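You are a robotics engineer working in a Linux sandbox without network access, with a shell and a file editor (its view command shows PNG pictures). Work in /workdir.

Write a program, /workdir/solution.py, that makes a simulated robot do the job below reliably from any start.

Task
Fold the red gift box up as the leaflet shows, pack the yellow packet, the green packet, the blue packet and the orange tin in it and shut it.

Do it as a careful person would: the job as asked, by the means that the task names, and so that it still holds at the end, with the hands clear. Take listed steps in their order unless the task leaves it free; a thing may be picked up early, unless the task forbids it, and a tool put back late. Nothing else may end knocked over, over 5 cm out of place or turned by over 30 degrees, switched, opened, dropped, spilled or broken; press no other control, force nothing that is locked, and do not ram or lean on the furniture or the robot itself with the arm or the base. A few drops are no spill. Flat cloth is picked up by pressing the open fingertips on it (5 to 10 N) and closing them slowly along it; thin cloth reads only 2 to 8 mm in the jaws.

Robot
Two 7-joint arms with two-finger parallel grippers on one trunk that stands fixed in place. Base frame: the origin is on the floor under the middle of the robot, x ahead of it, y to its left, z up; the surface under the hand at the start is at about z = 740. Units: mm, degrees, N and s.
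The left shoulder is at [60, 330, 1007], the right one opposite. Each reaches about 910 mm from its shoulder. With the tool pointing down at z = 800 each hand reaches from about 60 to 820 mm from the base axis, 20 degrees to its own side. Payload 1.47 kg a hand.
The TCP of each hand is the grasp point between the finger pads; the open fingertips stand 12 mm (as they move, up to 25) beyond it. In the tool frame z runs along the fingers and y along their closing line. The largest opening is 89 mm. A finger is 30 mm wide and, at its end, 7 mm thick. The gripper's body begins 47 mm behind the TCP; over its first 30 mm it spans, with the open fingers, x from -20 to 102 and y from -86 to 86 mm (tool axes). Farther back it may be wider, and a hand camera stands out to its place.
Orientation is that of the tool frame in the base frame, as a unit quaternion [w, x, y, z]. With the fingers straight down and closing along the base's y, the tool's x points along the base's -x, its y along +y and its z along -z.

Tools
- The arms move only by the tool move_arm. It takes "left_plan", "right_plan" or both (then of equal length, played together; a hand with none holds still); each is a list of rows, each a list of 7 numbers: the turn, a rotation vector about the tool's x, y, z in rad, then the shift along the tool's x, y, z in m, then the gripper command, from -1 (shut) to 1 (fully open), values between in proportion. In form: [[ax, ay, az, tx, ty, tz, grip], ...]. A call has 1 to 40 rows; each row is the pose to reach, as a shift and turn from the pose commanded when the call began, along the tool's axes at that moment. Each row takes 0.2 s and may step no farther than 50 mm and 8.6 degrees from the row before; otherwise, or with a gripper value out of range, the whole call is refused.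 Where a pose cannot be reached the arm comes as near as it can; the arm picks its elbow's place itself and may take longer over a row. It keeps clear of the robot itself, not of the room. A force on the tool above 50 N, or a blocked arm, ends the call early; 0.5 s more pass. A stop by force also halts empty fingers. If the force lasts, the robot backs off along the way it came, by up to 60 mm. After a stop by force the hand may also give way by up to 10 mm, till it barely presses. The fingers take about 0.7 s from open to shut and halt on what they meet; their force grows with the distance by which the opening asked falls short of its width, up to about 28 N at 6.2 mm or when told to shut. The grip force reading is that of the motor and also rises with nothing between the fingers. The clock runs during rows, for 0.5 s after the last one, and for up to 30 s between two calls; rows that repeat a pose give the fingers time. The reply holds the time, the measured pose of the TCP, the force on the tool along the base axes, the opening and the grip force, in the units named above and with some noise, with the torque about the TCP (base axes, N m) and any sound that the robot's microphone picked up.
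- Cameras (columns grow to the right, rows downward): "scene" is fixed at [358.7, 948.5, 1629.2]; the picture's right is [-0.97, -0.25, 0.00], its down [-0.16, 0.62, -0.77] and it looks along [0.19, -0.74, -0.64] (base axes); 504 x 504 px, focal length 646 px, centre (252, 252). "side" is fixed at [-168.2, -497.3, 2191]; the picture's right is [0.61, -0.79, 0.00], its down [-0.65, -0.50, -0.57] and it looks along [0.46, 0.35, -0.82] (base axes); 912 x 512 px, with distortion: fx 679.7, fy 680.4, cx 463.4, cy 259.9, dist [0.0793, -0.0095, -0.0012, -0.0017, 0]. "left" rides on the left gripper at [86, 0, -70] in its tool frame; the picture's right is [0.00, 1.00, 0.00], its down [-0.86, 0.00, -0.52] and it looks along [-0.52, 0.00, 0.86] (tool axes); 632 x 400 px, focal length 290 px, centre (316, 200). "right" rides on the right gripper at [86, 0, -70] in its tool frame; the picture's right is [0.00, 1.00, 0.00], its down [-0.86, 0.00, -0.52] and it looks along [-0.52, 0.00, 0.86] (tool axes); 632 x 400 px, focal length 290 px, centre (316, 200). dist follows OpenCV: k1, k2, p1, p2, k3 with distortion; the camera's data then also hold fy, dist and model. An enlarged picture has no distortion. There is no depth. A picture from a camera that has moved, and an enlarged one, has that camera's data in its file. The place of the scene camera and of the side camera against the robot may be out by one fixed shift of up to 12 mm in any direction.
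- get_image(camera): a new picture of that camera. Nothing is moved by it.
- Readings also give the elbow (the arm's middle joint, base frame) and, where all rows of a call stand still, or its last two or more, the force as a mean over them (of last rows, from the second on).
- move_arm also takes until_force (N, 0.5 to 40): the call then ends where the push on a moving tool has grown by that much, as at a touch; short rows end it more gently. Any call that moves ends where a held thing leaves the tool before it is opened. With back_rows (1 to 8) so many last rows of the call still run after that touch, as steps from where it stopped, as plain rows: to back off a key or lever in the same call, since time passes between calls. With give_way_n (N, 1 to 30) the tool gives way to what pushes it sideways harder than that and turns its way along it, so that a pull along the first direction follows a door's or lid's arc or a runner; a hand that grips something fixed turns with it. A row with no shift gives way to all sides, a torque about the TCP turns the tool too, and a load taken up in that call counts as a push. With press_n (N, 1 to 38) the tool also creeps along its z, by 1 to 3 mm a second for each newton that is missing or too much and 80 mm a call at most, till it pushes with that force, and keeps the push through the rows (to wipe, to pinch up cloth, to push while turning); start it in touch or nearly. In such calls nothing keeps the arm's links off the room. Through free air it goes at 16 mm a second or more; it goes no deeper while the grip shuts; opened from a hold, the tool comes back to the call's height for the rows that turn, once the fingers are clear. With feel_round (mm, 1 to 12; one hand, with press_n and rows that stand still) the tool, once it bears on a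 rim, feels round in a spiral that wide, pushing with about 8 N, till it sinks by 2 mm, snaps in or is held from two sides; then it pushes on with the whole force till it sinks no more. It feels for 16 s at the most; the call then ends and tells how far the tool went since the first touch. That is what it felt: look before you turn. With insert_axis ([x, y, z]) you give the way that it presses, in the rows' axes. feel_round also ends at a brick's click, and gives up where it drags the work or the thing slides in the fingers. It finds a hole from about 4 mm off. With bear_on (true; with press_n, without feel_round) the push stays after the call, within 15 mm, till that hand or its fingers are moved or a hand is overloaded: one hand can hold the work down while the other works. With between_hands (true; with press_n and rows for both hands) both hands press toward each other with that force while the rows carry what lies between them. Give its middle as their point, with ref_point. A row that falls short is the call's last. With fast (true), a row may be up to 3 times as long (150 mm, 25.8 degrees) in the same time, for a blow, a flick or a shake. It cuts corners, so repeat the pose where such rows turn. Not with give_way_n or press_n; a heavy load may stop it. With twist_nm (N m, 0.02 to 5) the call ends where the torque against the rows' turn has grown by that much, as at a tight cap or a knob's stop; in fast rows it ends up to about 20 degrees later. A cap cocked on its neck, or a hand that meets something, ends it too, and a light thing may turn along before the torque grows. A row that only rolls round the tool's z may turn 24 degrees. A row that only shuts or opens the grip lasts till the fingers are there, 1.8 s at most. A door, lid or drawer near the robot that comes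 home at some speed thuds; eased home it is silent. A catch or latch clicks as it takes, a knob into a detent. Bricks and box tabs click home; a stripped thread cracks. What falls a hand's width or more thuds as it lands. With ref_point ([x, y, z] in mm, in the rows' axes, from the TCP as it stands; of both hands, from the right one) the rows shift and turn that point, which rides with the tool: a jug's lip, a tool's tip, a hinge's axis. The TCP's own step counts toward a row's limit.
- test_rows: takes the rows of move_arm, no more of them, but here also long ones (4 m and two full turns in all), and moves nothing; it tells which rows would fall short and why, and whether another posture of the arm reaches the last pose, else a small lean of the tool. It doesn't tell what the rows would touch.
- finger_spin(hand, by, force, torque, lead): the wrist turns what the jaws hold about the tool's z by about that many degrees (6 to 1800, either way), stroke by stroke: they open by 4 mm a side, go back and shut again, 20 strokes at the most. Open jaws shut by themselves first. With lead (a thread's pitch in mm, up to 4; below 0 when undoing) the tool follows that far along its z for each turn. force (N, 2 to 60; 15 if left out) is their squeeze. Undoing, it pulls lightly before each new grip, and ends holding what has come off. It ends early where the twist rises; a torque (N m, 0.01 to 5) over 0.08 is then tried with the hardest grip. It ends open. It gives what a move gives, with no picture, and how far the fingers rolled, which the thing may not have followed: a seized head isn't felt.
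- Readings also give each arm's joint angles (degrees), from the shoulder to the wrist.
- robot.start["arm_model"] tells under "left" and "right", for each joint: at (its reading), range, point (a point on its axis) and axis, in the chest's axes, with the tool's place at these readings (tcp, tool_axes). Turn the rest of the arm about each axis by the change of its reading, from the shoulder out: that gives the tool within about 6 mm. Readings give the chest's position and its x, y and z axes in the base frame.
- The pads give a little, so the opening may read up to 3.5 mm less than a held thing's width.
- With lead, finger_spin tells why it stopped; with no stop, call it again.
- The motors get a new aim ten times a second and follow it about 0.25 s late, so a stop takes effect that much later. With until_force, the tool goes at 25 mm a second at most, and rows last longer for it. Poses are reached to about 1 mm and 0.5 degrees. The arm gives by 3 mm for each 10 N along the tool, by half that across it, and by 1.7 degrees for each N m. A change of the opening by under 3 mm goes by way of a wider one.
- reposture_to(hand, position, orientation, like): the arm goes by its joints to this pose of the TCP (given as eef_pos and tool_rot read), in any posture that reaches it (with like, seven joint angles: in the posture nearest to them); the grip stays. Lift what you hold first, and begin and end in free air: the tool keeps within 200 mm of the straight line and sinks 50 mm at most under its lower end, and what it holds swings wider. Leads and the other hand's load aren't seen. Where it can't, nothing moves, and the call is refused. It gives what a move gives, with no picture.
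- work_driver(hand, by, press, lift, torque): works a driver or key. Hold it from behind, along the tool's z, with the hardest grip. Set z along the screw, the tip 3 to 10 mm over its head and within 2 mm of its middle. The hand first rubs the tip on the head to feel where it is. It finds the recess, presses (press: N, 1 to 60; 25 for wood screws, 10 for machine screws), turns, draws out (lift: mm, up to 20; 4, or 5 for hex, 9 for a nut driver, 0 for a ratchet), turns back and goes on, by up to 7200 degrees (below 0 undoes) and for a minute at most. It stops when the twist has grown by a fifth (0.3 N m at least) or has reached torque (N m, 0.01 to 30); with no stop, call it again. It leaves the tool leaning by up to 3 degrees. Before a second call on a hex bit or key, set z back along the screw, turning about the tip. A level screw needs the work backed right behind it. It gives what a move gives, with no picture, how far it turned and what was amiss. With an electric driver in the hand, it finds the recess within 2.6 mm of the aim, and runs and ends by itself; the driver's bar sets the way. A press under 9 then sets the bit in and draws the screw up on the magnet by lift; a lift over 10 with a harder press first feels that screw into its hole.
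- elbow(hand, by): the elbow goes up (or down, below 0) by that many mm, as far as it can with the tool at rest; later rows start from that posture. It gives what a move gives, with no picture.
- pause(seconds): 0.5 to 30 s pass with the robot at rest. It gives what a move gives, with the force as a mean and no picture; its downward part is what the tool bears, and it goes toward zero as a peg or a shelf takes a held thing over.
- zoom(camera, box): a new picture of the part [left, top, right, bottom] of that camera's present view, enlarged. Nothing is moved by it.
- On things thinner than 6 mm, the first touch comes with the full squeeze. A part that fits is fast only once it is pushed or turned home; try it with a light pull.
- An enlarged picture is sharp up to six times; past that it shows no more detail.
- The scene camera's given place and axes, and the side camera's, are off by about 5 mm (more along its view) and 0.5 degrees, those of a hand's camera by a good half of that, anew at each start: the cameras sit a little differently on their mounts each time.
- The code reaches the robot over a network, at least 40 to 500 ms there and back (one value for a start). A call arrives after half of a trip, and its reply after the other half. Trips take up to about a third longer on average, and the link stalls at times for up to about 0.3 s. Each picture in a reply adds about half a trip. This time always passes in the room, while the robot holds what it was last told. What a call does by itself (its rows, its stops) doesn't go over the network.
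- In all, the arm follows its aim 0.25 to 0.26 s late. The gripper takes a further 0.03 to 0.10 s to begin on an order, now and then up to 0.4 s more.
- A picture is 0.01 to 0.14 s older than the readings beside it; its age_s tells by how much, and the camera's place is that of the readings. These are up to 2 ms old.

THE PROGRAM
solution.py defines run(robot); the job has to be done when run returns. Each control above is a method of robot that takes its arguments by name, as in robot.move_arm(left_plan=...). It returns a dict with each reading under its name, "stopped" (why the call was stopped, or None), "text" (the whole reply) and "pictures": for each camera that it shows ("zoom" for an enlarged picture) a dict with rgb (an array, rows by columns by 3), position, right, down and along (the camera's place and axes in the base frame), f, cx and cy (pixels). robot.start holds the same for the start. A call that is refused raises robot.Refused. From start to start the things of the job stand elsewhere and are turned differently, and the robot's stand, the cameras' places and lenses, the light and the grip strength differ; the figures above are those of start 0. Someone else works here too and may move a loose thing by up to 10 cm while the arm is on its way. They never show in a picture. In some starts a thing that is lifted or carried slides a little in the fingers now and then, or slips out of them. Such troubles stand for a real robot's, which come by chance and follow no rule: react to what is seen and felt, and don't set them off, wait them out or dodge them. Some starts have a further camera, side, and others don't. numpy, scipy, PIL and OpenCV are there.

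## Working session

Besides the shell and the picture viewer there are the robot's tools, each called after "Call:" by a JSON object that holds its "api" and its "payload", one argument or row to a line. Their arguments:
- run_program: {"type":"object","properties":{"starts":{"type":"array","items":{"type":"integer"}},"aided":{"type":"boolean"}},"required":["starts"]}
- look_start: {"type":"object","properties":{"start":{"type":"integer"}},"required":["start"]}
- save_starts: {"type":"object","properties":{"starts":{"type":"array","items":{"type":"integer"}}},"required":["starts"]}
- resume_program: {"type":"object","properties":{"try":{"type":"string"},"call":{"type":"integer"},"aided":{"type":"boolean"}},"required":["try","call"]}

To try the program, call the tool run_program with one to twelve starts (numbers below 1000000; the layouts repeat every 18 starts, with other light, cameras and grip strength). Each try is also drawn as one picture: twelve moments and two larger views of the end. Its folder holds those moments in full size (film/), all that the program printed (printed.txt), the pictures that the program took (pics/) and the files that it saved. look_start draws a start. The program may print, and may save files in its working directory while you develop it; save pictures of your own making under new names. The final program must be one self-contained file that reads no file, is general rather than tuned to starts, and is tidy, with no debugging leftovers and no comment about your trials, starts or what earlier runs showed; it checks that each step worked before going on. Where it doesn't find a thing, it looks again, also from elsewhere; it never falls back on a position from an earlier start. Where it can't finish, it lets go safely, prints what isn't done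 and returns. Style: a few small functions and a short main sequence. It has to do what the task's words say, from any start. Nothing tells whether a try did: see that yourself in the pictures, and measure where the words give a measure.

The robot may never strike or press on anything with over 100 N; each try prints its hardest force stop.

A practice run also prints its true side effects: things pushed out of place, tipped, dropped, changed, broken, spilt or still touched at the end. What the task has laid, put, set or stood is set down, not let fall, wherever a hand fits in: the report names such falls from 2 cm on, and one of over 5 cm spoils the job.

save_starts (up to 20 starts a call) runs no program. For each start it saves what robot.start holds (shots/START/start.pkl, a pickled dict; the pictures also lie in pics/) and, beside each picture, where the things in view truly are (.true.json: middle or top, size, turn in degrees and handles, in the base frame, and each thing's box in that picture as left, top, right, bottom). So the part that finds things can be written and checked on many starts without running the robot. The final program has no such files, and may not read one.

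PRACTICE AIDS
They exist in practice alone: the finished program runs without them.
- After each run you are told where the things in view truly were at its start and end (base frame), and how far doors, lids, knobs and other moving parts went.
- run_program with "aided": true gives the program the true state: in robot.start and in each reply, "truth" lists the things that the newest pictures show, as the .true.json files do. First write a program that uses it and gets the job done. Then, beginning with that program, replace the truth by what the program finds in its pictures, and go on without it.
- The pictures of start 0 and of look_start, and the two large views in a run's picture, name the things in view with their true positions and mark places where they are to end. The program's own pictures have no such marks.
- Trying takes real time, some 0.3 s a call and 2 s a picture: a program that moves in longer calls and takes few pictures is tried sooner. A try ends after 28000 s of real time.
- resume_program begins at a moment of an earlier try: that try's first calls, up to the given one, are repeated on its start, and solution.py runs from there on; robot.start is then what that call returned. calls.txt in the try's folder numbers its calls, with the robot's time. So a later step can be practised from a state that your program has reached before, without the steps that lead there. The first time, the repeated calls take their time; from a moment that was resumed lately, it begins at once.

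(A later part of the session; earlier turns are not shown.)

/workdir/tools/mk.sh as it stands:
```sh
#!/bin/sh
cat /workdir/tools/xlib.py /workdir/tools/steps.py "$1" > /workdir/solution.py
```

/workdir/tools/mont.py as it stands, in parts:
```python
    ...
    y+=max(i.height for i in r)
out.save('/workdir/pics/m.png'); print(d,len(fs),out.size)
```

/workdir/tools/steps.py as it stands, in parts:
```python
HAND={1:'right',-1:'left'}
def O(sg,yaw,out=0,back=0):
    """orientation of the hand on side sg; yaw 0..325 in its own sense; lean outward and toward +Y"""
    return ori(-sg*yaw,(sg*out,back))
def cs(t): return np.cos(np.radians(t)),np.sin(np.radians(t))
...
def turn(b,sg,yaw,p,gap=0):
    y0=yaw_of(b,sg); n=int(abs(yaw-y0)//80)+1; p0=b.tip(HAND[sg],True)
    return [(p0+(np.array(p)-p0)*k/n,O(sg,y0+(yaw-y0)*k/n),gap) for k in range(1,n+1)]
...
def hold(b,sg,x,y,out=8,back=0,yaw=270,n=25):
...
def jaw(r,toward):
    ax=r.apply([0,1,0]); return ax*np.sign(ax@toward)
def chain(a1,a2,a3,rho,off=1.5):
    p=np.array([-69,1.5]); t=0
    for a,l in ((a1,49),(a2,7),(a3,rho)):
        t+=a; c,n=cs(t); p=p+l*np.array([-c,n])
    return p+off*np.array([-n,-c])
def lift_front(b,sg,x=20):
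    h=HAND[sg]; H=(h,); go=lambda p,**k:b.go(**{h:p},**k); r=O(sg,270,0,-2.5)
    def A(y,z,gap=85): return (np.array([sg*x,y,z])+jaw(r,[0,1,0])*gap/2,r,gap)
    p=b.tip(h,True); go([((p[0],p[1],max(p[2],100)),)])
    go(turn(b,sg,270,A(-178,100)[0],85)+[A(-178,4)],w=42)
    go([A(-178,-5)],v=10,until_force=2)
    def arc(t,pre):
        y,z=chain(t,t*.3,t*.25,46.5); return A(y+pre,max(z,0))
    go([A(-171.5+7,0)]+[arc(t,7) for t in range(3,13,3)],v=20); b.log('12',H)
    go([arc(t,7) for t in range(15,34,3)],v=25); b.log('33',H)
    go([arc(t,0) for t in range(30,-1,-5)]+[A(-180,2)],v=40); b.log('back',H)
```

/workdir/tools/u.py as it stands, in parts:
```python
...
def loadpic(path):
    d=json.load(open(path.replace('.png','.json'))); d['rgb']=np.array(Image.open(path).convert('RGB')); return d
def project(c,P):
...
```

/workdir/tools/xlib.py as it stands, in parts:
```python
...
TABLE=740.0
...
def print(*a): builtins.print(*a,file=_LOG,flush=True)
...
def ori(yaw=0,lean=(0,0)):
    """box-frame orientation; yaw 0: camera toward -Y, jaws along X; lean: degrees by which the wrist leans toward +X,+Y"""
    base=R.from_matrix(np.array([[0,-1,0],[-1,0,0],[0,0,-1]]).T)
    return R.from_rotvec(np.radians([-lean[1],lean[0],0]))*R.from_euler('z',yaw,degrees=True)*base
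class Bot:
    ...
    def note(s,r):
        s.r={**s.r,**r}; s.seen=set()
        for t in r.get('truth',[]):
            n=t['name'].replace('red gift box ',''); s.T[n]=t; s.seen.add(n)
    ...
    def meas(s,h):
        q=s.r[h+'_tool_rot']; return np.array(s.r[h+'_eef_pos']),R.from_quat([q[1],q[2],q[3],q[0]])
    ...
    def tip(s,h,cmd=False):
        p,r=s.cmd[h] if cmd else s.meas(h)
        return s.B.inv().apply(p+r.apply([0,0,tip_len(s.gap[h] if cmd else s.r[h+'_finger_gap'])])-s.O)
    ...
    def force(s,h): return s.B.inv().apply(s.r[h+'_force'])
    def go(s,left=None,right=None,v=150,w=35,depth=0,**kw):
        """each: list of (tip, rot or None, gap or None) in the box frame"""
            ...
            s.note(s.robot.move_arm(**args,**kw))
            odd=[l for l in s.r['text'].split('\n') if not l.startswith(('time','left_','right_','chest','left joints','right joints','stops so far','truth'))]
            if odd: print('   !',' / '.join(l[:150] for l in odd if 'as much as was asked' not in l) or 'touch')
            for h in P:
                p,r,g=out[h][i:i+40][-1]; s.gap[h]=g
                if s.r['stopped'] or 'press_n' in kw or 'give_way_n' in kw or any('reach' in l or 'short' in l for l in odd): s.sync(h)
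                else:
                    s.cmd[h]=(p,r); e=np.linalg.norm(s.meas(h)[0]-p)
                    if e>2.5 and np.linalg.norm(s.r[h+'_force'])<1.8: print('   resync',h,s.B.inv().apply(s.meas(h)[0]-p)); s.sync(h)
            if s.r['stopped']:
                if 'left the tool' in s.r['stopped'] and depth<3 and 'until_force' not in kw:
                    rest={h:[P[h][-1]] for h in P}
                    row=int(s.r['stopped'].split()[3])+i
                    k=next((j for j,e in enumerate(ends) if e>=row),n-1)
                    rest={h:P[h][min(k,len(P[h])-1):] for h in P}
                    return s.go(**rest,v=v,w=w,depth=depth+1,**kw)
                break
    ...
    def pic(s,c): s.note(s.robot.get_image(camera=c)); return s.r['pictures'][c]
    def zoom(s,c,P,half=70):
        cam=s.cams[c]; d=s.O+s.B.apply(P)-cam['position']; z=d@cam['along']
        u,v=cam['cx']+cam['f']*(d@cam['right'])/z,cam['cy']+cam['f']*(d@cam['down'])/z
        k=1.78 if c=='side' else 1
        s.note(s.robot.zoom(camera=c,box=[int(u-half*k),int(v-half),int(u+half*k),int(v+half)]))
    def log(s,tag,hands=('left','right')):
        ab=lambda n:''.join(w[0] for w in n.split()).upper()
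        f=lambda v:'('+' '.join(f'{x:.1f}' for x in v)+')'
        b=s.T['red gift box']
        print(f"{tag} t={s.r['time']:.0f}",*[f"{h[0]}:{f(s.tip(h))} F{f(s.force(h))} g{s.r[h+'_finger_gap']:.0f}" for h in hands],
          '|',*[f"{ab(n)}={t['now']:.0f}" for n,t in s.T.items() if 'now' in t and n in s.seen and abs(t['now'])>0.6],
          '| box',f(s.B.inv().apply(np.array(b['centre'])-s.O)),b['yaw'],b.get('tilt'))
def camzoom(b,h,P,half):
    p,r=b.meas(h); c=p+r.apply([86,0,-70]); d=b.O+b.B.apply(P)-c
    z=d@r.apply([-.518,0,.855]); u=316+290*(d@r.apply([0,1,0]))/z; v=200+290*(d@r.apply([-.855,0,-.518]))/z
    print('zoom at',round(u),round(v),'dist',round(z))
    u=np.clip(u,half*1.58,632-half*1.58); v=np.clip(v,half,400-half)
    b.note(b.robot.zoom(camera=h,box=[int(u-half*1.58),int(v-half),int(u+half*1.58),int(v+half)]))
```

```bash
cd /workdir; sed -i 's/if e>2.5 and/if e>4.5 and/' tools/xlib.py; cat >> tools/steps.py <<'E'
def prise(b,sg,hinge,u,Rr,yaw,gap=52,pre=9,top=36,steps=(12,24),roll=1.0,v=25):
    """hinge: xy of the hinge point, u: unit xy from the hinge to the free edge"""
    h=HAND[sg]; H=(h,); go=lambda p,**k:b.go(**{h:p},**k)
    u=np.array([*u,0.]); Z=np.array([0,0,1.]); c0=np.array([*hinge,1.5]); ax=np.cross(u,Z)
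    l0=np.degrees(np.arcsin(3.8/gap))
    def P(t,pre,dz=0,rt=None):
        r=R.from_rotvec(ax*np.radians((t*roll if rt is None else rt)-l0))*O(sg,yaw)
        p=c0+R.from_rotvec(ax*np.radians(t)).apply(u*(Rr-pre)-1.5*Z)+dz*Z
        return (p-jaw(r,u)*gap/2,r,gap)
    p=b.tip(h,True); go([((p[0],p[1],max(p[2],100)),)])
    go(turn(b,sg,yaw,P(0,-7,100)[0],gap)+[P(0,-7,4)],w=42)
    go([P(0,-7,-5)],v=10,until_force=2); b.log('table',H)
    path=[P(0,pre)]; t0=0
    for t1 in (*steps,top):
        go(path+[P(t,pre) for t in np.arange(t0+4,t1+.1,4)],v=v); b.log(f'prise {t1}',H); path=[]; t0=t1
    go([P(t,-1) for t in np.arange(top,-1,-6)]+[P(0,-9,2)],v=50); b.log('back',H)
E
cat > exp/e4.py <<'E'
def run(robot):
    b=Bot(robot); b.log('start')
    hold(b,-1,-65,25,out=10); prise(b,1,(15,-125),(0,-1),46.5,270); b.zoom('scene',(0,-90,30),70); b.log('end')
E
tools/mk.sh exp/e4.py
```

```text
(no output)
```

Call:
{"api": "resume_program", "payload": {
  "try": "015_start0",
  "call": 59,
  "aided": true
}}

```text
start 0: the program ran to its end; ended at 165 s after 16 calls; force stops 0; side effects: gift is still touched; picture: runs/017_start0/film.png
truly, at the start (base frame, mm): red gift box middle [554.0, 146.0, 741.0], turned -91.0 degrees; yellow packet middle [700.0, -90.0, 749.0], turned -161.0 degrees; red gift box inside top [556.0, 146.0, 743.0], turned -91.0 degrees; green packet middle [490.0, -92.0, 749.0], turned -72.0 degrees; blue packet middle [393.0, -120.0, 749.0], turned 62.0 degrees; orange tin middle [686.0, -182.0, 749.0], turned 95.0 degrees; herb basket middle [519.0, -275.0, 767.0], turned 90.0 degrees; spreader disc middle [414.0, -280.0, 748.0], turned 90.0 degrees; red gift box right front ear middle [457.0, 21.0, 741.0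], turned to -0.0 degrees (shut 90.0, open 0.0); riser stem middle [634.0, -285.0, 822.0], turned 90.0 degrees; red gift box right side middle [552.0, 20.0, 741.0], turned to 0.0 degrees (shut 90.0, open 0.0); red gift box left front ear middle [461.0, 273.0, 741.0], turned to -0.0 degrees (shut 90.0, open 0.0); red gift box wall top middle [433.0, 148.0, 741.0], turned to -0.0 degrees (shut 90.0, open 0.0); red gift box front wall middle [460.0, 147.0, 741.0], turned to -0.0 degrees (shut 90.0, open 0.0); red gift box inner wall middle [405.0, 148.0, 741.0], turned to -0.0 degrees (shut 90.0, open 0.0); red tea plaque middle [384.0, -390.0, 766.0], turned -90.0 degrees
truly, at the end (base frame, mm): red gift box middle [563.0, 145.0, 741.0], turned -91.0 degrees; yellow packet middle [700.0, -90.0, 749.0], turned -161.0 degrees; red gift box inside top [565.0, 145.0, 743.0], turned -91.0 degrees; green packet middle [490.0, -92.0, 749.0], turned -72.0 degrees; blue packet middle [393.0, -120.0, 749.0], turned 62.0 degrees; orange tin middle [686.0, -182.0, 749.0], turned 95.0 degrees; red gift box inner wall middle [414.0, 147.0, 742.0], turned to 0.2 degrees (shut 90.0, open 0.0); red gift box left side middle [565.0, 254.0, 765.0], turned to 74.0 degrees (shut 90.0, open 0.0); red gift box wall top middle [442.0, 147.0, 742.0], turned to -0.1 degrees (shut 90.0, open 0.0); red gift box front wall middle [470.0, 146.0, 742.0], turned to -0.0 degrees (shut 90.0, open 0.0); red gift box left back ear middle [658.0, 253.0, 765.0], turned to -1.2 degrees (shut 90.0, open 0.0); red gift box left front ear middle [498.0, 226.0, 773.0], turned to 88.4 degrees (shut 90.0, open 0.0); red gift box back wall middle [657.0, 144.0, 741.0], turned to 0.2 degrees (shut 90.0, open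 0.0); red gift box right front ear middle [500.0, 67.0, 773.0], turned to 95.1 degrees (shut 90.0, open 0.0); red gift box left lid wing middle [750.0, 259.0, 742.0], turned to 0.0 degrees (shut 90.0, open 0.0); red gift box lid middle [746.0, 143.0, 742.0], turned to -0.1 degrees (shut 90.0, open 0.0)
truly, parts that move: red gift box right front ear turns from 90 (shut) to 0 (open) degrees: -0 at the start, -0 to 95.1 on the way, 95.1 at the end; red gift box right side turns from 90 (shut) to 0 (open) degrees: 0 at the start, 0 to 75.7 on the way, 75.7 at the end; red gift box left front ear turns from 90 (shut) to 0 (open) degrees: -0 at the start, -0 to 88.4 on the way, 88.4 at the end; red gift box wall top turns from 90 (shut) to 0 (open) degrees: -0 at the start, -0.1 to 11.9 on the way, -0.1 at the end; red gift box front wall turns from 90 (shut) to 0 (open) degrees: -0 at the start, -0.1 to 0.1 on the way, -0 at the end; red gift box inner wall turns from 90 (shut) to 0 (open) degrees: -0 at the start, -0 to 12.8 on the way, 0.2 at the end; red gift box left side turns from 90 (shut) to 0 (open) degrees: 74 at the start, 74 to 74 on the way, 74 at the end; red gift box right back ear turns from 90 (shut) to 0 (open) degrees: -1.2 at the start, -1.2 to -1.2 on the way, -1.2 at the end
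```

```bash
cd /workdir; tools/lg
```

```text
/workdir/runs/017_start0
start t=144 l:(-172.2 -21.8 140.4) F(-0.1 -0.3 -0.2) g0 r:(172.9 -21.1 137.4) F(-0.1 -0.0 -0.3) g0 | RS=76 LS=74 RFE=95 LFE=88 RBE=-1 LBE=-1 | box (0.0 0.0 2.0) -91.0 0
   ! touch
hold t=151 l:(-63.2 27.7 4.8) F(-3.8 -7.5 24.2) g0 | RS=76 LS=74 RFE=95 LFE=88 LBE=-1 | box (1.9 3.0 1.0) -91.0 0
hold t=152 l:(-63.1 27.7 4.8) F(0.1 0.5 23.9) g0 | RS=76 LS=74 RFE=95 LFE=88 LBE=-1 | box (1.9 3.0 1.0) -91.0 0
   ! touch
table t=157 r:(14.7 -154.9 2.2) F(-0.3 -0.0 0.2) g52 | LS=74 RFE=95 LFE=88 LBE=-1 | box (0.0 0.0 1.0) -91.0 0
prise 12 t=159 r:(15.0 -140.3 7.0) F(7.9 -14.2 9.2) g54 | RS=76 LS=74 RFE=95 LFE=88 LBE=-1 WT=6 IW=6 | box (-1.1 3.0 1.0) -91.0 0
prise 24 t=161 r:(14.9 -138.1 12.2) F(7.8 -15.1 14.2) g55 | RS=76 LS=74 RFE=95 LFE=88 LBE=-1 WT=12 IW=13 | box (-1.1 3.0 1.0) -91.0 0
   ! stopped in row 3 (right hand): the held thing left the tool; the commanded pose is now the measured one
prise 36 t=163 r:(15.3 -131.6 12.8) F(-0.5 2.6 5.7) g52 | RS=76 LS=74 RFE=95 LFE=88 LBE=-1 | box (-1.1 4.0 1.0) -91.0 0
back t=165 r:(14.6 -154.0 3.3) F(0.0 -0.7 -0.3) g52 | LS=74 RFE=95 LFE=88 LBE=-1 | box (-1.1 3.0 1.0) -91.0 0
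end t=165 l:(-66.1 27.3 4.8) F(-2.2 2.4 23.8) g0 r:(14.6 -154.0 3.3) F(0.0 -0.7 -0.3) g52 | LS=74 RFE=95 LFE=88 LBE=-1 | box (-1.1 3.0 1.0) -91.0 0
```

```bash
cd /workdir; cat > exp/e4.py <<'E'
def run(robot):
    b=Bot(robot); hold(b,-1,-65,25,out=10); h='right'; go=lambda p,**k:b.go(**{h:p},**k); x=20
    def rep(tag):
        a=[b.T[n]['now'] for n in ('front wall','wall top','inner wall')]
        bx=b.B.inv().apply(np.array(b.T['red gift box']['centre'])-b.O)
        e=chain(*a,46.5); p,r=b.meas(h); r=b.B.inv()*r
        A=b.tip(h)-jaw(r,[0,1,0])*b.r['right_finger_gap']/2
        print(tag,f"t={b.r['time']:.1f}",a,'edge',np.round(e+[bx[1],0],1),'A',A[1:],'edge-A z %.2f'%(e[1]-A[2]),'F',b.force(h),'g',b.r['right_finger_gap'],b.seen>={'front wall','wall top','inner wall'})
    r=O(1,270,0,-2.5)
    def A(y,z,gap=85): return (np.array([x,y,z])+jaw(r,[0,1,0])*gap/2,r,gap)
    go(turn(b,1,270,A(-178,100)[0],85)+[A(-178,4)],w=42); b.pic('scene')
    for pre in (7,12):
        go([A(-180,4)]); go([A(-180,-5)],v=10,until_force=2); rep('table')
        def arc(t):
            y,z=chain(t*.3,t*.35,t*.35,46.5); return A(y+pre,max(z,0))
        go([arc(0)],v=20); rep('pre')
        for t in (5,10,10,10,15,20,20,25,30,35,40):
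            go([arc(t)],v=30); rep(t)
            if t==15: b.zoom('scene',(20,-170,15),25)
            if t>10 and b.force(h)[1]>-3: break
        go([A(-185,40)])
E
tools/mk.sh exp/e4.py
```

```text
(no output)
```

Call:
{"api": "resume_program", "payload": {
  "try": "015_start0",
  "call": 59,
  "aided": true
}}

```text
start 0: the program ran to its end; ended at 186 s after 42 calls; force stops 0; side effects: gift is still touched; picture: runs/018_start0/film.png
truly, at the start (base frame, mm): red gift box middle [554.0, 146.0, 741.0], turned -91.0 degrees; yellow packet middle [700.0, -90.0, 749.0], turned -161.0 degrees; red gift box inside top [556.0, 146.0, 743.0], turned -91.0 degrees; green packet middle [490.0, -92.0, 749.0], turned -72.0 degrees; blue packet middle [393.0, -120.0, 749.0], turned 62.0 degrees; orange tin middle [686.0, -182.0, 749.0], turned 95.0 degrees; herb basket middle [519.0, -275.0, 767.0], turned 90.0 degrees; spreader disc middle [414.0, -280.0, 748.0], turned 90.0 degrees; red gift box right front ear middle [457.0, 21.0, 741.0], turned to -0.0 degrees (shut 90.0, open 0.0); riser stem middle [634.0, -285.0, 822.0], turned 90.0 degrees; red gift box right side middle [552.0, 20.0, 741.0], turned to 0.0 degrees (shut 90.0, open 0.0); red gift box left front ear middle [461.0, 273.0, 741.0], turned to -0.0 degrees (shut 90.0, open 0.0); red gift box wall top middle [433.0, 148.0, 741.0], turned to -0.0 degrees (shut 90.0, open 0.0); red gift box front wall middle [460.0, 147.0, 741.0], turned to -0.0 degrees (shut 90.0, open 0.0); red gift box inner wall middle [405.0, 148.0, 741.0], turned to -0.0 degrees (shut 90.0, open 0.0); red tea plaque middle [384.0, -390.0, 766.0], turned -90.0 degrees
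truly, at the end (base frame, mm): red gift box middle [565.0, 146.0, 741.0], turned -90.0 degrees; yellow packet middle [700.0, -90.0, 749.0], turned -161.0 degrees; red gift box inside top [566.0, 146.0, 743.0], turned -90.0 degrees; green packet middle [490.0, -92.0, 749.0], turned -72.0 degrees; blue packet middle [393.0, -120.0, 749.0], turned 62.0 degrees; orange tin middle [686.0, -182.0, 749.0], turned 95.0 degrees; red gift box left side middle [565.0, 254.0, 765.0], turned to 74.0 degrees (shut 90.0, open 0.0); red gift box inner wall middle [416.0, 146.0, 742.0], turned to -0.8 degrees (shut 90.0, open 0.0); red gift box wall top middle [443.0, 146.0, 742.0], turned to -0.7 degrees (shut 90.0, open 0.0); red gift box front wall middle [471.0, 146.0, 742.0], turned to 0.7 degrees (shut 90.0, open 0.0); red gift box left back ear middle [658.0, 254.0, 765.0], turned to -1.1 degrees (shut 90.0, open 0.0); red gift box left front ear middle [498.0, 226.0, 773.0], turned to 88.4 degrees (shut 90.0, open 0.0); red gift box back wall middle [658.0, 146.0, 741.0], turned to 0.2 degrees (shut 90.0, open 0.0); red gift box right front ear middle [501.0, 67.0, 773.0], turned to 95.0 degrees (shut 90.0, open 0.0); red gift box left lid wing middle [750.0, 261.0, 742.0], turned to 0.0 degrees (shut 90.0, open 0.0); red gift box right side middle [564.0, 38.0, 765.0], turned to 75.7 degrees (shut 90.0, open 0.0)
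truly, parts that move: red gift box right front ear turns from 90 (shut) to 0 (open) degrees: -0 at the start, -0 to 95.1 on the way, 95 at the end; red gift box right side turns from 90 (shut) to 0 (open) degrees: 0 at the start, 0 to 75.7 on the way, 75.7 at the end; red gift box left front ear turns from 90 (shut) to 0 (open) degrees: -0 at the start, -0 to 88.4 on the way, 88.4 at the end; red gift box wall top turns from 90 (shut) to 0 (open) degrees: -0 at the start, -0.7 to 14.5 on the way, -0.7 at the end; red gift box front wall turns from 90 (shut) to 0 (open) degrees: -0 at the start, -0 to 12.8 on the way, 0.7 at the end; red gift box inner wall turns from 90 (shut) to 0 (open) degrees: -0 at the start, -0.8 to 13.5 on the way, -0.8 at the end; red gift box left side turns from 90 (shut) to 0 (open) degrees: 74 at the start, 74 to 74 on the way, 74 at the end; red gift box right back ear turns from 90 (shut) to 0 (open) degrees: -1.2 at the start, -1.2 to -1.2 on the way, -1.2 at the end
```

```bash
cd /workdir; tools/lg
```

```text
/workdir/runs/018_start0
   ! touch
hold t=151 l:(-63.8 27.9 4.7) F(-3.8 -8.5 24.7) g0 | RS=76 LS=74 RFE=95 LFE=88 LBE=-1 | box (0.9 3.0 1.0) -91.0 0
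hold t=152 l:(-63.8 27.8 4.8) F(-0.5 0.2 24.6) g0 | RS=76 LS=74 RFE=95 LFE=88 LBE=-1 | box (0.9 3.0 1.0) -91.0 0
   ! touch
table t=157.6 [0.1, 0.0, -0.0] edge [-171.5    0.2] A [-182.8    0.3] edge-A z -0.15 F [-0.3 -0.   0.3] g 84.9 True
pre t=159.2 [-0.0, -0.0, -0.0] edge [-170.5    0. ] A [-170.2    0.5] edge-A z -0.45 F [  4.2 -12.5   4.3] g 87.5 True
5 t=160.0 [1.1, 1.2, 1.0] edge [-169.5    3.9] A [-169.2    4.6] edge-A z -0.66 F [ 2.5 -9.5 -0.1] g 86.7 True
10 t=160.8 [2.7, 2.8, 2.5] edge [-169.2    9.5] A [-168.4   10.2] edge-A z -0.73 F [ 3.2 -8.7  1.1] g 86.7 True
10 t=161.7 [2.7, 2.9, 2.6] edge [-168.2    9.6] A [-168.2   10.3] edge-A z -0.66 F [ 3.3 -8.3  1.4] g 86.7 True
10 t=162.4 [2.7, 2.9, 2.6] edge [-168.2    9.6] A [-168.1   10.3] edge-A z -0.66 F [ 1.7 -8.9  0.8] g 86.7 True
15 t=163.2 [3.9, 4.5, 4.1] edge [-167.5   14.5] A [-167.2   15.1] edge-A z -0.60 F [ 2.3 -9.5  0.2] g 86.7 True
20 t=164.2 [4.9, 7.2, 6.8] edge [-166.1   20.8] A [-165.2   21.3] edge-A z -0.50 F [ 2.8 -9.6  1.5] g 86.8 True
20 t=165.1 [5.0, 7.2, 6.8] edge [-166.1   21. ] A [-165.1   21.3] edge-A z -0.33 F [ 3.3 -9.1  1.3] g 86.8 True
25 t=165.9 [6.9, 8.6, 8.0] edge [-164.6   26.4] A [-163.5   27. ] edge-A z -0.56 F [ 3.5 -9.1  1.3] g 86.4 True
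30 t=166.7 [9.3, 9.9, 9.2] edge [-162.6   32.5] A [-161.3   33.1] edge-A z -0.57 F [ 3.  -8.7  1.8] g 86.4 True
35 t=167.5 [10.9, 12.1, 11.2] edge [-159.9   38.4] A [-158.2   38.5] edge-A z -0.15 F [ 3.  -7.8  1.8] g 86.4 True
40 t=168.3 [12.8, 13.5, 12.4] edge [-157.3   43.4] A [-155.6   43.6] edge-A z -0.26 F [ 2.7 -6.8  1.4] g 86.4 True
   ! touch
table t=171.8 [0.6, -0.6, -0.7] edge [-168.5   -0.1] A [-177.3    0.4] edge-A z -0.46 F [ 0.2 -0.3 -0.1] g 84.6 True
pre t=174.0 [0.2, -0.2, -0.2] edge [-168.5    0. ] A [-168.1    0.3] edge-A z -0.32 F [  4.2 -12.2   4.7] g 86.5 True
   ! stopped in row 1 (right hand): the held thing left the tool; the commanded pose is now the measured one
5 t=176.1 [1.3, 0.9, 0.7] edge [-167.5    3.7] A [-166.7    3.9] edge-A z -0.21 F [  5.1 -11.2  -0.1] g 86.3 True
10 t=176.9 [2.6, 3.2, 2.9] edge [-167.1   10. ] A [-166.1   10.2] edge-A z -0.23 F [ 3.7 -9.6  1.1] g 86.3 True
10 t=177.7 [2.6, 3.2, 2.9] edge [-167.1   10. ] A [-166.1   10.2] edge-A z -0.23 F [  3.8 -10.5   0.5] g 86.3 True
10 t=178.5 [2.6, 3.2, 2.9] edge [-167.1   10. ] A [-166.    10.2] edge-A z -0.23 F [ 4.1 -9.9  0.5] g 86.3 True
15 t=179.3 [4.4, 5.1, 4.7] edge [-166.2   16.4] A [-164.9   16.6] edge-A z -0.22 F [ 3.2 -9.6  1. ] g 86.3 True
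20 t=180.3 [5.8, 6.8, 6.3] edge [-165.1   21.6] A [-163.6   21.8] edge-A z -0.23 F [ 3.9 -8.5  1.3] g 86.3 True
20 t=181.1 [5.8, 6.8, 6.3] edge [-164.1   21.6] A [-163.6   21.9] edge-A z -0.29 F [ 3.9 -8.9  0.8] g 86.3 True
25 t=181.9 [6.9, 9.2, 8.6] edge [-162.3   27.4] A [-161.4   27.8] edge-A z -0.37 F [ 4.5 -9.3  2.3] g 86.3 True
30 t=182.7 [8.6, 10.4, 9.7] edge [-160.6   32.1] A [-159.7   31.9] edge-A z 0.21 F [  4.8 -10.2   1.3] g 86.3 True
35 t=183.5 [10.4, 12.5, 11.6] edge [-157.8   38.2] A [-156.8   38. ] edge-A z 0.12 F [ 4.  -9.2  1.8] g 86.3 True
40 t=184.3 [11.5, 14.5, 13.5] edge [-155.2   42.8] A [-153.9   42.7] edge-A z 0.01 F [ 3.8 -8.8  3.3] g 86.3 True
```

```bash
cd /workdir; python3 - <<'E'
s=open('tools/steps.py').read()
s=s[:s.index('def lift_front')]
s+='''
def flip(b,sg,hinge,u,Rr,yaw,top=140,dwell=10,gap0=85,pre=9,smax=10):
    """hinge: xy of the hinge point, u: unit xy from the hinge to the free edge"""
    h=HAND[sg]; H=(h,); go=lambda p,**k:b.go(**{h:p},**k)
    u=np.array([*u,0.]); Z=np.array([0,0,1.]); c0=np.array([*hinge,0]); ax=np.cross(u,Z)
    r=R.from_rotvec(ax*np.radians(-2.5))*O(sg,yaw)
    def P(x,z,gap=gap0): return (c0+u*x+Z*z-jaw(r,u)*gap/2,r,gap)
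    def arc(th,s,pre,gap=gap0):
        c,n=cs(th); rho=Rr if th<=90 else Rr-s
        return P(rho*c+1.5*n-pre,max(0,1.5+rho*n-1.5*c-(s if th<=90 else 0)),gap)
    p=b.tip(h,True); go([((p[0],p[1],max(p[2],100)),)])
    go(turn(b,sg,yaw,P(Rr+7,100)[0],gap0)+[P(Rr+7,4)],w=42)
    go([P(Rr+7,-5)],v=10,until_force=2)
    go([P(Rr-pre,0)]+[arc(t,0,pre) for t in range(5,36,5)],v=20); b.log('35',H)
    go([arc(t,0,1) for t in range(30,-1,-5)]+[P(Rr+8,1)],v=30); b.log('back',H)
    go([arc(8,6,5)]+[arc(t,6,np.interp(t,[15,50],[5,1])) for t in range(15,min(top,60)+1,5)],v=30); b.log('60',H)
    g=lambda t: np.interp(t,[60,110],[gap0,35])
    if top>60: go([arc(t,np.interp(t,[60,90],[6,smax]),1,g(t)) for t in range(70,top+1,10)],v=50); b.log('top',H)
    if dwell: b.note(b.robot.pause(seconds=dwell))
    go([arc(t,6 if top<=60 else smax,-2,g(t)) for t in range(top-10,top//2-16,-10)],v=50)
    p=b.tip(h,True); go([(p+u*6,),((p[0],p[1],100)+u*6,)]); b.log('flip done')
'''
open('tools/steps.py','w').write(s)
E
cat > exp/e4.py <<'E'
def run(robot):
    b=Bot(robot); hold(b,-1,-62,-116,out=10,back=8); flip(b,1,(22,-125),(0,-1),46.5,270,top=55,dwell=3)
    hold(b,-1,-62,25,out=10); b.zoom('scene',(0,-90,30),70); b.log('end')
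E
tools/mk.sh exp/e4.py
```

```text
(no output)
```

Call:
{"api": "resume_program", "payload": {
  "try": "015_start0",
  "call": 59,
  "aided": true
}}

```text
start 0: the program ran to its end; ended at 183 s after 22 calls; force stops 0; side effects: gift is still touched; picture: runs/019_start0/film.png
truly, at the start (base frame, mm): red gift box middle [554.0, 146.0, 741.0], turned -91.0 degrees; yellow packet middle [700.0, -90.0, 749.0], turned -161.0 degrees; red gift box inside top [556.0, 146.0, 743.0], turned -91.0 degrees; green packet middle [490.0, -92.0, 749.0], turned -72.0 degrees; blue packet middle [393.0, -120.0, 749.0], turned 62.0 degrees; orange tin middle [686.0, -182.0, 749.0], turned 95.0 degrees; herb basket middle [519.0, -275.0, 767.0], turned 90.0 degrees; spreader disc middle [414.0, -280.0, 748.0], turned 90.0 degrees; red gift box right front ear middle [457.0, 21.0, 741.0], turned to -0.0 degrees (shut 90.0, open 0.0); riser stem middle [634.0, -285.0, 822.0], turned 90.0 degrees; red gift box right side middle [552.0, 20.0, 741.0], turned to 0.0 degrees (shut 90.0, open 0.0); red gift box left front ear middle [461.0, 273.0, 741.0], turned to -0.0 degrees (shut 90.0, open 0.0); red gift box wall top middle [433.0, 148.0, 741.0], turned to -0.0 degrees (shut 90.0, open 0.0); red gift box front wall middle [460.0, 147.0, 741.0], turned to -0.0 degrees (shut 90.0, open 0.0); red gift box inner wall middle [405.0, 148.0, 741.0], turned to -0.0 degrees (shut 90.0, open 0.0); red tea plaque middle [384.0, -390.0, 766.0], turned -90.0 degrees
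truly, at the end (base frame, mm): red gift box middle [558.0, 152.0, 741.0], turned -89.0 degrees; yellow packet middle [700.0, -90.0, 749.0], turned -161.0 degrees; red gift box inside top [560.0, 152.0, 743.0], turned -89.0 degrees; green packet middle [490.0, -92.0, 749.0], turned -72.0 degrees; blue packet middle [393.0, -120.0, 749.0], turned 62.0 degrees; orange tin middle [686.0, -182.0, 749.0], turned 95.0 degrees; red gift box left side middle [556.0, 258.0, 766.0], turned to 79.5 degrees (shut 90.0, open 0.0); red gift box left back ear middle [649.0, 260.0, 765.0], turned to -1.2 degrees (shut 90.0, open 0.0); red gift box back wall middle [652.0, 154.0, 741.0], turned to 0.2 degrees (shut 90.0, open 0.0); red gift box left front ear middle [490.0, 227.0, 771.0], turned to 88.5 degrees (shut 90.0, open 0.0); red gift box inner wall middle [409.0, 148.0, 743.0], turned to 0.6 degrees (shut 90.0, open 0.0); red gift box wall top middle [437.0, 149.0, 742.0], turned to 1.2 degrees (shut 90.0, open 0.0); red gift box front wall middle [464.0, 149.0, 742.0], turned to 0.0 degrees (shut 90.0, open 0.0); red gift box right front ear middle [497.0, 71.0, 773.0], turned to 95.0 degrees (shut 90.0, open 0.0); red gift box lid middle [740.0, 156.0, 742.0], turned to -0.1 degrees (shut 90.0, open 0.0); red gift box right side middle [561.0, 44.0, 765.0], turned to 75.7 degrees (shut 90.0, open 0.0)
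truly, parts that move: red gift box right front ear turns from 90 (shut) to 0 (open) degrees: -0 at the start, -0 to 95.1 on the way, 95 at the end; red gift box right side turns from 90 (shut) to 0 (open) degrees: 0 at the start, 0 to 75.7 on the way, 75.7 at the end; red gift box left front ear turns from 90 (shut) to 0 (open) degrees: -0 at the start, -0 to 90.7 on the way, 88.5 at the end; red gift box wall top turns from 90 (shut) to 0 (open) degrees: -0 at the start, -0 to 1.3 on the way, 1.2 at the end; red gift box front wall turns from 90 (shut) to 0 (open) degrees: -0 at the start, -0.2 to 0.1 on the way, 0 at the end; red gift box inner wall turns from 90 (shut) to 0 (open) degrees: -0 at the start, -0 to 0.6 on the way, 0.6 at the end; red gift box left side turns from 90 (shut) to 0 (open) degrees: 74 at the start, 74 to 79.5 on the way, 79.5 at the end; red gift box right back ear turns from 90 (shut) to 0 (open) degrees: -1.2 at the start, -1.2 to -1.1 on the way, -1.1 at the end
```

```bash
cd /workdir; tools/lg; tail -3 runs/019*/calls.txt
```

```text
/workdir/runs/019_start0
   ! touch
hold t=151 l:(-59.2 -115.3 4.6) F(-3.0 -8.1 29.6) g0 | RS=76 LS=77 RFE=95 LFE=89 RBE=-1 LBE=-1 WT=1 | box (-1.0 -0.0 2.0) -91.0 0
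hold t=152 l:(-59.2 -115.3 4.6) F(-0.5 1.1 26.9) g0 | RS=76 LS=77 RFE=95 LFE=88 RBE=-1 LBE=-1 WT=1 | box (-1.0 -0.0 2.0) -91.0 0
   ! touch
35 t=163 r:(21.0 -121.0 19.8) F(1.3 -13.1 -8.9) g85 | RS=76 LS=79 RFE=95 LFE=91 RBE=-1 LBE=-1 WT=1 | box (-4.1 3.9 2.0) -89.0 0
back t=165 r:(21.9 -135.5 2.3) F(0.6 0.2 0.3) g85 | RS=76 LS=79 RFE=95 LFE=89 RBE=-1 LBE=-1 WT=1 | box (-4.1 3.9 2.0) -89.0 0
60 t=168 r:(21.2 -119.9 23.9) F(2.3 -14.9 -9.4) g85 | RS=76 LS=80 RFE=95 LFE=89 RBE=-1 LBE=-1 WT=1 | box (-4.1 3.9 2.0) -89.0 0
flip done t=175 l:(-59.0 -114.0 4.7) F(-0.2 5.4 24.6) g0 r:(20.0 -134.3 99.4) F(-0.5 0.2 0.8) g85 | RS=76 LS=80 RFE=95 LFE=89 RBE=-1 LBE=-1 WT=1 | box (-4.1 3.9 2.0) -89.0 0
   resync left [-3.4 -5.3 -6.7]
   ! touch
hold t=182 l:(-58.4 27.4 5.0) F(-3.4 -9.0 24.8) g0 | RS=76 LS=80 RFE=95 LFE=88 LBE=-1 WT=1 | box (-5.0 0.9 1.0) -89.0 0
hold t=183 l:(-58.4 27.3 5.0) F(-0.2 1.3 25.0) g0 | RS=76 LS=80 RFE=95 LFE=88 LBE=-1 WT=1 | box (-5.0 0.9 1.0) -89.0 0
end t=183 l:(-52.4 28.3 5.0) F(-0.2 1.3 25.0) g0 r:(20.4 -136.0 99.3) F(0.4 -0.1 0.5) g85 | RS=76 LS=80 RFE=95 LFE=88 LBE=-1 WT=1 | box (0.0 0.0 1.0) -89.0 0
79 181.7 s move_arm
80 183.1 s move_arm
81 183.2 s zoom
```

```bash
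cd /workdir; cat > exp/e5.py <<'E'
def run(robot):
    b=Bot(robot)
    b.O=np.array([0,0,TABLE]); b.B=R.from_euler('z',-90,degrees=True)
    # right hand is the model; left camera looks at it horizontally
    b.go(right=[((130,450,150),O(1,0),0)])
    look=R.from_rotvec([0,-np.radians(90+31),0])*ori(90)
    b.go(left=[((-260,450,330),ori(90),89)]); b.go(left=[((-200,450,300),R.from_rotvec([0,-np.radians(60),0])*ori(90),89)]);
    b.go(left=[((-230,450,330),R.from_rotvec([0,-np.radians(110),0])*ori(90),89)]); b.log('x')
    for yaw,g in ((0,0),(0,89),(90,0)):
        b.go(right=[((130,450,150),O(1,yaw),g)]*1+[(None,)]*3); b.pic('left'); print(yaw,g,b.r['right_eef_pos'],b.r['right_tool_rot'])
        camzoom(b,'left',(130,450,290),130)
E
tools/mk.sh exp/e5.py
```

```text
(no output)
```

Call:
{"api": "run_program", "payload": {
  "starts": [0],
  "aided": true
}}

```text
start 0: the program ran to its end; ended at 18 s after 13 calls; force stops 0; side effects: none; picture: runs/020_start0/film.png
truly, at the start (base frame, mm): red gift box middle [554.0, 146.0, 741.0], turned -91.0 degrees; yellow packet middle [700.0, -90.0, 749.0], turned -161.0 degrees; red gift box inside top [556.0, 146.0, 743.0], turned -91.0 degrees; green packet middle [490.0, -92.0, 749.0], turned -72.0 degrees; blue packet middle [393.0, -120.0, 749.0], turned 62.0 degrees; orange tin middle [686.0, -182.0, 749.0], turned 95.0 degrees; herb basket middle [519.0, -275.0, 767.0], turned 90.0 degrees; spreader disc middle [414.0, -280.0, 748.0], turned 90.0 degrees; red gift box right front ear middle [457.0, 21.0, 741.0], turned to -0.0 degrees (shut 90.0, open 0.0); riser stem middle [634.0, -285.0, 822.0], turned 90.0 degrees; red gift box right side middle [552.0, 20.0, 741.0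], turned to 0.0 degrees (shut 90.0, open 0.0); red gift box left front ear middle [461.0, 273.0, 741.0], turned to -0.0 degrees (shut 90.0, open 0.0); red gift box wall top middle [433.0, 148.0, 741.0], turned to -0.0 degrees (shut 90.0, open 0.0); red gift box front wall middle [460.0, 147.0, 741.0], turned to -0.0 degrees (shut 90.0, open 0.0); red gift box inner wall middle [405.0, 148.0, 741.0], turned to -0.0 degrees (shut 90.0, open 0.0); red tea plaque middle [384.0, -390.0, 766.0], turned -90.0 degrees
truly, at the end (base frame, mm): red gift box middle [554.0, 146.0, 741.0], turned -91.0 degrees; yellow packet middle [700.0, -90.0, 749.0], turned -161.0 degrees; red gift box inside top [556.0, 146.0, 743.0], turned -91.0 degrees; green packet middle [490.0, -92.0, 749.0], turned -72.0 degrees; blue packet middle [393.0, -120.0, 749.0], turned 62.0 degrees; orange tin middle [686.0, -182.0, 749.0], turned 95.0 degrees; herb basket middle [519.0, -275.0, 767.0], turned 90.0 degrees; spreader disc middle [414.0, -280.0, 748.0], turned 90.0 degrees; red gift box right front ear middle [457.0, 21.0, 741.0], turned to -0.0 degrees (shut 90.0, open 0.0); red gift box right side middle [552.0, 20.0, 741.0], turned to 0.0 degrees (shut 90.0, open 0.0); riser stem middle [634.0, -285.0, 822.0], turned 90.0 degrees; red gift box right back ear middle [646.0, 19.0, 741.0], turned to 0.0 degrees (shut 90.0, open 0.0); red tea plaque middle [384.0, -390.0, 766.0], turned -90.0 degrees; red gift box left front ear middle [461.0, 273.0, 741.0], turned to -0.0 degrees (shut 90.0, open 0.0); red gift box front wall middle [460.0, 147.0, 741.0], turned to -0.0 degrees (shut 90.0, open 0.0); red gift box wall top middle [433.0, 148.0, 741.0], turned to -0.0 degrees (shut 90.0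, open 0.0)
truly, parts that move: red gift box right front ear turns from 90 (shut) to 0 (open) degrees: -0 at the start, -0 to -0 on the way, -0 at the end; red gift box right side turns from 90 (shut) to 0 (open) degrees: 0 at the start, 0 to 0 on the way, 0 at the end; red gift box left front ear turns from 90 (shut) to 0 (open) degrees: -0 at the start, -0 to -0 on the way, -0 at the end; red gift box wall top turns from 90 (shut) to 0 (open) degrees: -0 at the start, -0 to -0 on the way, -0 at the end; red gift box front wall turns from 90 (shut) to 0 (open) degrees: -0 at the start, -0 to -0 on the way, -0 at the end; red gift box inner wall turns from 90 (shut) to 0 (open) degrees: -0 at the start, -0 to -0 on the way, -0 at the end; red gift box right back ear turns from 90 (shut) to 0 (open) degrees: 0 at the start, 0 to 0 on the way, 0 at the end
```

```bash
cd /workdir; tools/lg; ls runs/020*/pics
```

```text
/workdir/runs/020_start0
x t=10 l:(-229.8 449.9 329.7) F(-0.5 0.0 -0.9) g89 r:(130.4 448.9 151.8) F(-0.2 0.6 0.6) g0 | | box (-146.0 554.0 1.0) -91.0 0
0 0 [448.9, -130.2, 916.2] [0.0, -0.001, 1.0, 0.001]
zoom at 316 199 dist 475
0 89 [449.7, -130.6, 902.8] [0.0, -0.002, 1.0, 0.001]
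zoom at 316 199 dist 475
90 0 [448.8, -130.9, 914.6] [0.002, 0.706, 0.708, -0.001]
zoom at 316 199 dist 475
000_left.json
000_left.png
000_right.json
000_right.png
000_scene.json
000_scene.png
000_side.json
000_side.png
007_left.json
007_left.png
008_zoom.json
008_zoom.png
011_left.json
011_left.png
012_zoom.json
012_zoom.png
014_left.json
014_left.png
015_zoom.json
015_zoom.png
```

```bash
cd /workdir; cat > /tmp/h.py <<'E'
import sys; sys.path.insert(0,'tools')
from u import *
out=[]
for i,(y0,z0) in zip((8,12,15),((448.9,891.8),(449.7,891.8),(448.8,890.2))):
    c=loadpic(f'runs/020_start0/pics/{i:03d}_zoom.png'); s=2
    H,V=np.meshgrid(np.arange(-130,130,1/s),np.arange(330,-10,-1/s))
    P=np.stack([y0+H,0*H-130.5,z0+V],-1); uv=project(c,P).astype(np.float32)
    im=cv2.remap(c['rgb'],uv[...,0],uv[...,1],cv2.INTER_LINEAR); im=(255*(im/255.)**.55).astype(np.uint8)
    for h in range(-120,121,20):
        cv2.line(im,((h+130)*s,0),((h+130)*s,8),(255,0,0)); cv2.putText(im,str(h),((h+130)*s-12,20),0,.35,(255,0,0))
        for v in range(0,330,20): cv2.circle(im,((h+130)*s,(330-v)*s),1,(255,255,0))
    for v in range(0,330,20): cv2.putText(im,str(v),(0,(330-v)*s+4),0,.35,(255,0,0))
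    out.append(im)
Image.fromarray(np.hstack(out)).save('pics/m.png')
E
python3 /tmp/h.py
```

```text
(no output)
```

View /workdir/pics/m.png

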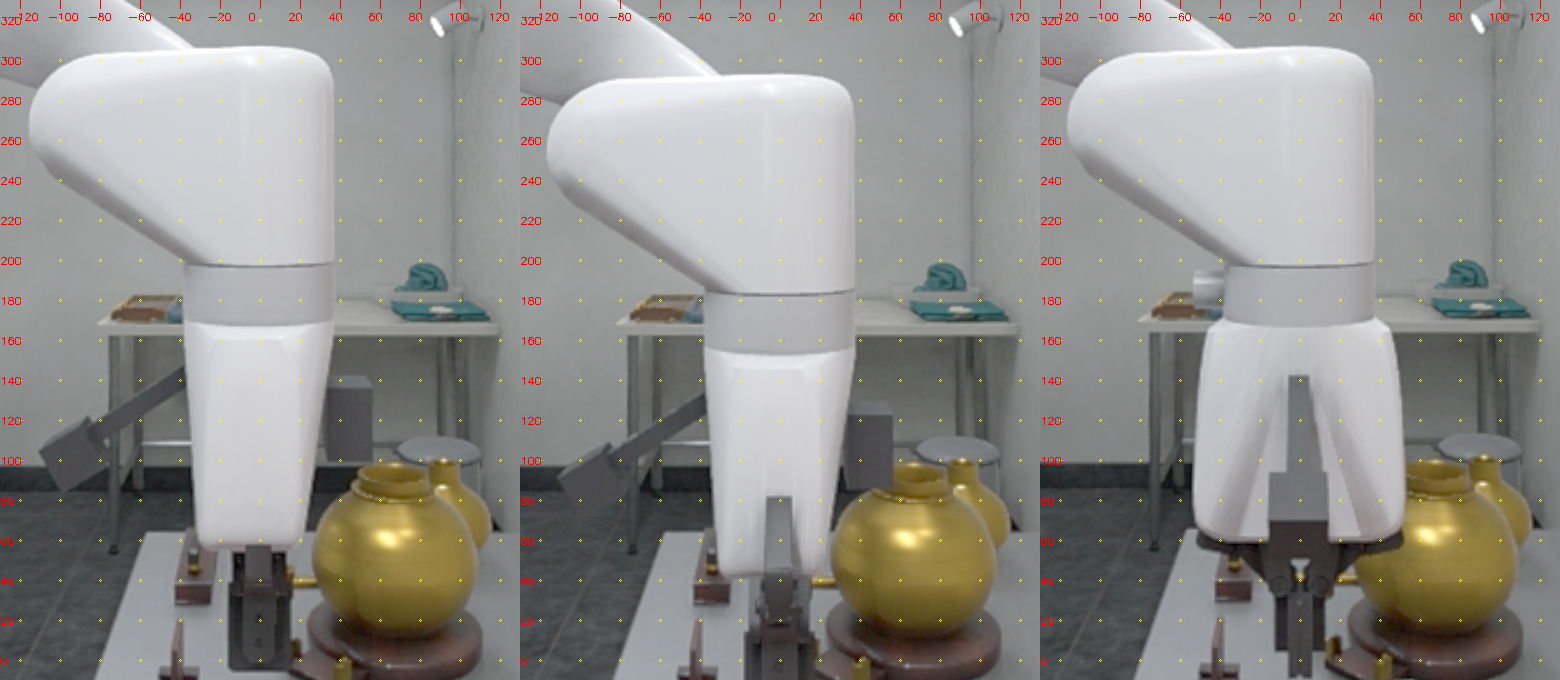

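```bash
cd /workdir
cat > exp/e4.py <<'E'
def run(robot):
    b=Bot(robot); hold(b,-1,-56,-116,out=8); flip(b,1,(56,-125),(0,-1),49.5,270,top=55,dwell=3,gap0=72)
    hold(b,-1,-56,25,out=8); b.zoom('scene',(0,-90,30),70); b.log('end')
E
sed -i 's/r=R.from_rotvec(ax\*np.radians(-2.5))\*O(sg,yaw)/r=R.from_rotvec(-ax*3.8\/gap0)*O(sg,yaw)/' tools/steps.py
tools/mk.sh exp/e4.py
```

```text
(no output)
```

Call:
{"api": "resume_program", "payload": {
  "try": "015_start0",
  "call": 59,
  "aided": true
}}

```text
start 0: the program ran to its end; ended at 183 s after 22 calls; force stops 0; side effects: gift is still touched; picture: runs/021_start0/film.png
truly, at the start (base frame, mm): red gift box middle [554.0, 146.0, 741.0], turned -91.0 degrees; yellow packet middle [700.0, -90.0, 749.0], turned -161.0 degrees; red gift box inside top [556.0, 146.0, 743.0], turned -91.0 degrees; green packet middle [490.0, -92.0, 749.0], turned -72.0 degrees; blue packet middle [393.0, -120.0, 749.0], turned 62.0 degrees; orange tin middle [686.0, -182.0, 749.0], turned 95.0 degrees; herb basket middle [519.0, -275.0, 767.0], turned 90.0 degrees; spreader disc middle [414.0, -280.0, 748.0], turned 90.0 degrees; red gift box right front ear middle [457.0, 21.0, 741.0], turned to -0.0 degrees (shut 90.0, open 0.0); riser stem middle [634.0, -285.0, 822.0], turned 90.0 degrees; red gift box right side middle [552.0, 20.0, 741.0], turned to 0.0 degrees (shut 90.0, open 0.0); red gift box left front ear middle [461.0, 273.0, 741.0], turned to -0.0 degrees (shut 90.0, open 0.0); red gift box wall top middle [433.0, 148.0, 741.0], turned to -0.0 degrees (shut 90.0, open 0.0); red gift box front wall middle [460.0, 147.0, 741.0], turned to -0.0 degrees (shut 90.0, open 0.0); red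 gift box inner wall middle [405.0, 148.0, 741.0], turned to -0.0 degrees (shut 90.0, open 0.0); red tea plaque middle [384.0, -390.0, 766.0], turned -90.0 degrees
truly, at the end (base frame, mm): red gift box middle [564.0, 151.0, 741.0], turned -88.0 degrees; yellow packet middle [700.0, -90.0, 749.0], turned -161.0 degrees; red gift box inside top [566.0, 151.0, 743.0], turned -88.0 degrees; green packet middle [490.0, -92.0, 749.0], turned -72.0 degrees; blue packet middle [393.0, -120.0, 749.0], turned 62.0 degrees; orange tin middle [686.0, -182.0, 749.0], turned 95.0 degrees; red gift box left side middle [560.0, 259.0, 765.0], turned to 74.0 degrees (shut 90.0, open 0.0); red gift box left back ear middle [653.0, 264.0, 765.0], turned to -1.2 degrees (shut 90.0, open 0.0); red gift box back wall middle [658.0, 155.0, 741.0], turned to 0.1 degrees (shut 90.0, open 0.0); red gift box left front ear middle [495.0, 229.0, 773.0], turned to 88.4 degrees (shut 90.0, open 0.0); red gift box inner wall middle [415.0, 146.0, 742.0], turned to 1.1 degrees (shut 90.0, open 0.0); red gift box right front ear middle [504.0, 70.0, 773.0], turned to 95.0 degrees (shut 90.0, open 0.0); red gift box front wall middle [471.0, 148.0, 742.0], turned to 0.1 degrees (shut 90.0, open 0.0); red gift box wall top middle [443.0, 147.0, 742.0], turned to 0.6 degrees (shut 90.0, open 0.0); red gift box right side middle [568.0, 44.0, 765.0], turned to 75.7 degrees (shut 90.0, open 0.0); red gift box lid middle [746.0, 158.0, 742.0], turned to -0.0 degrees (shut 90.0, open 0.0)
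truly, parts that move: red gift box right front ear turns from 90 (shut) to 0 (open) degrees: -0 at the start, -0 to 95.1 on the way, 95 at the end; red gift box right side turns from 90 (shut) to 0 (open) degrees: 0 at the start, 0 to 75.7 on the way, 75.7 at the end; red gift box left front ear turns from 90 (shut) to 0 (open) degrees: -0 at the start, -0 to 88.4 on the way, 88.4 at the end; red gift box wall top turns from 90 (shut) to 0 (open) degrees: -0 at the start, -0 to 1.5 on the way, 0.6 at the end; red gift box front wall turns from 90 (shut) to 0 (open) degrees: -0 at the start, -0.2 to 0.1 on the way, 0.1 at the end; red gift box inner wall turns from 90 (shut) to 0 (open) degrees: -0 at the start, -0 to 1.1 on the way, 1.1 at the end; red gift box left side turns from 90 (shut) to 0 (open) degrees: 74 at the start, 74 to 74 on the way, 74 at the end; red gift box right back ear turns from 90 (shut) to 0 (open) degrees: -1.2 at the start, -1.2 to -1.1 on the way, -1.1 at the end
```

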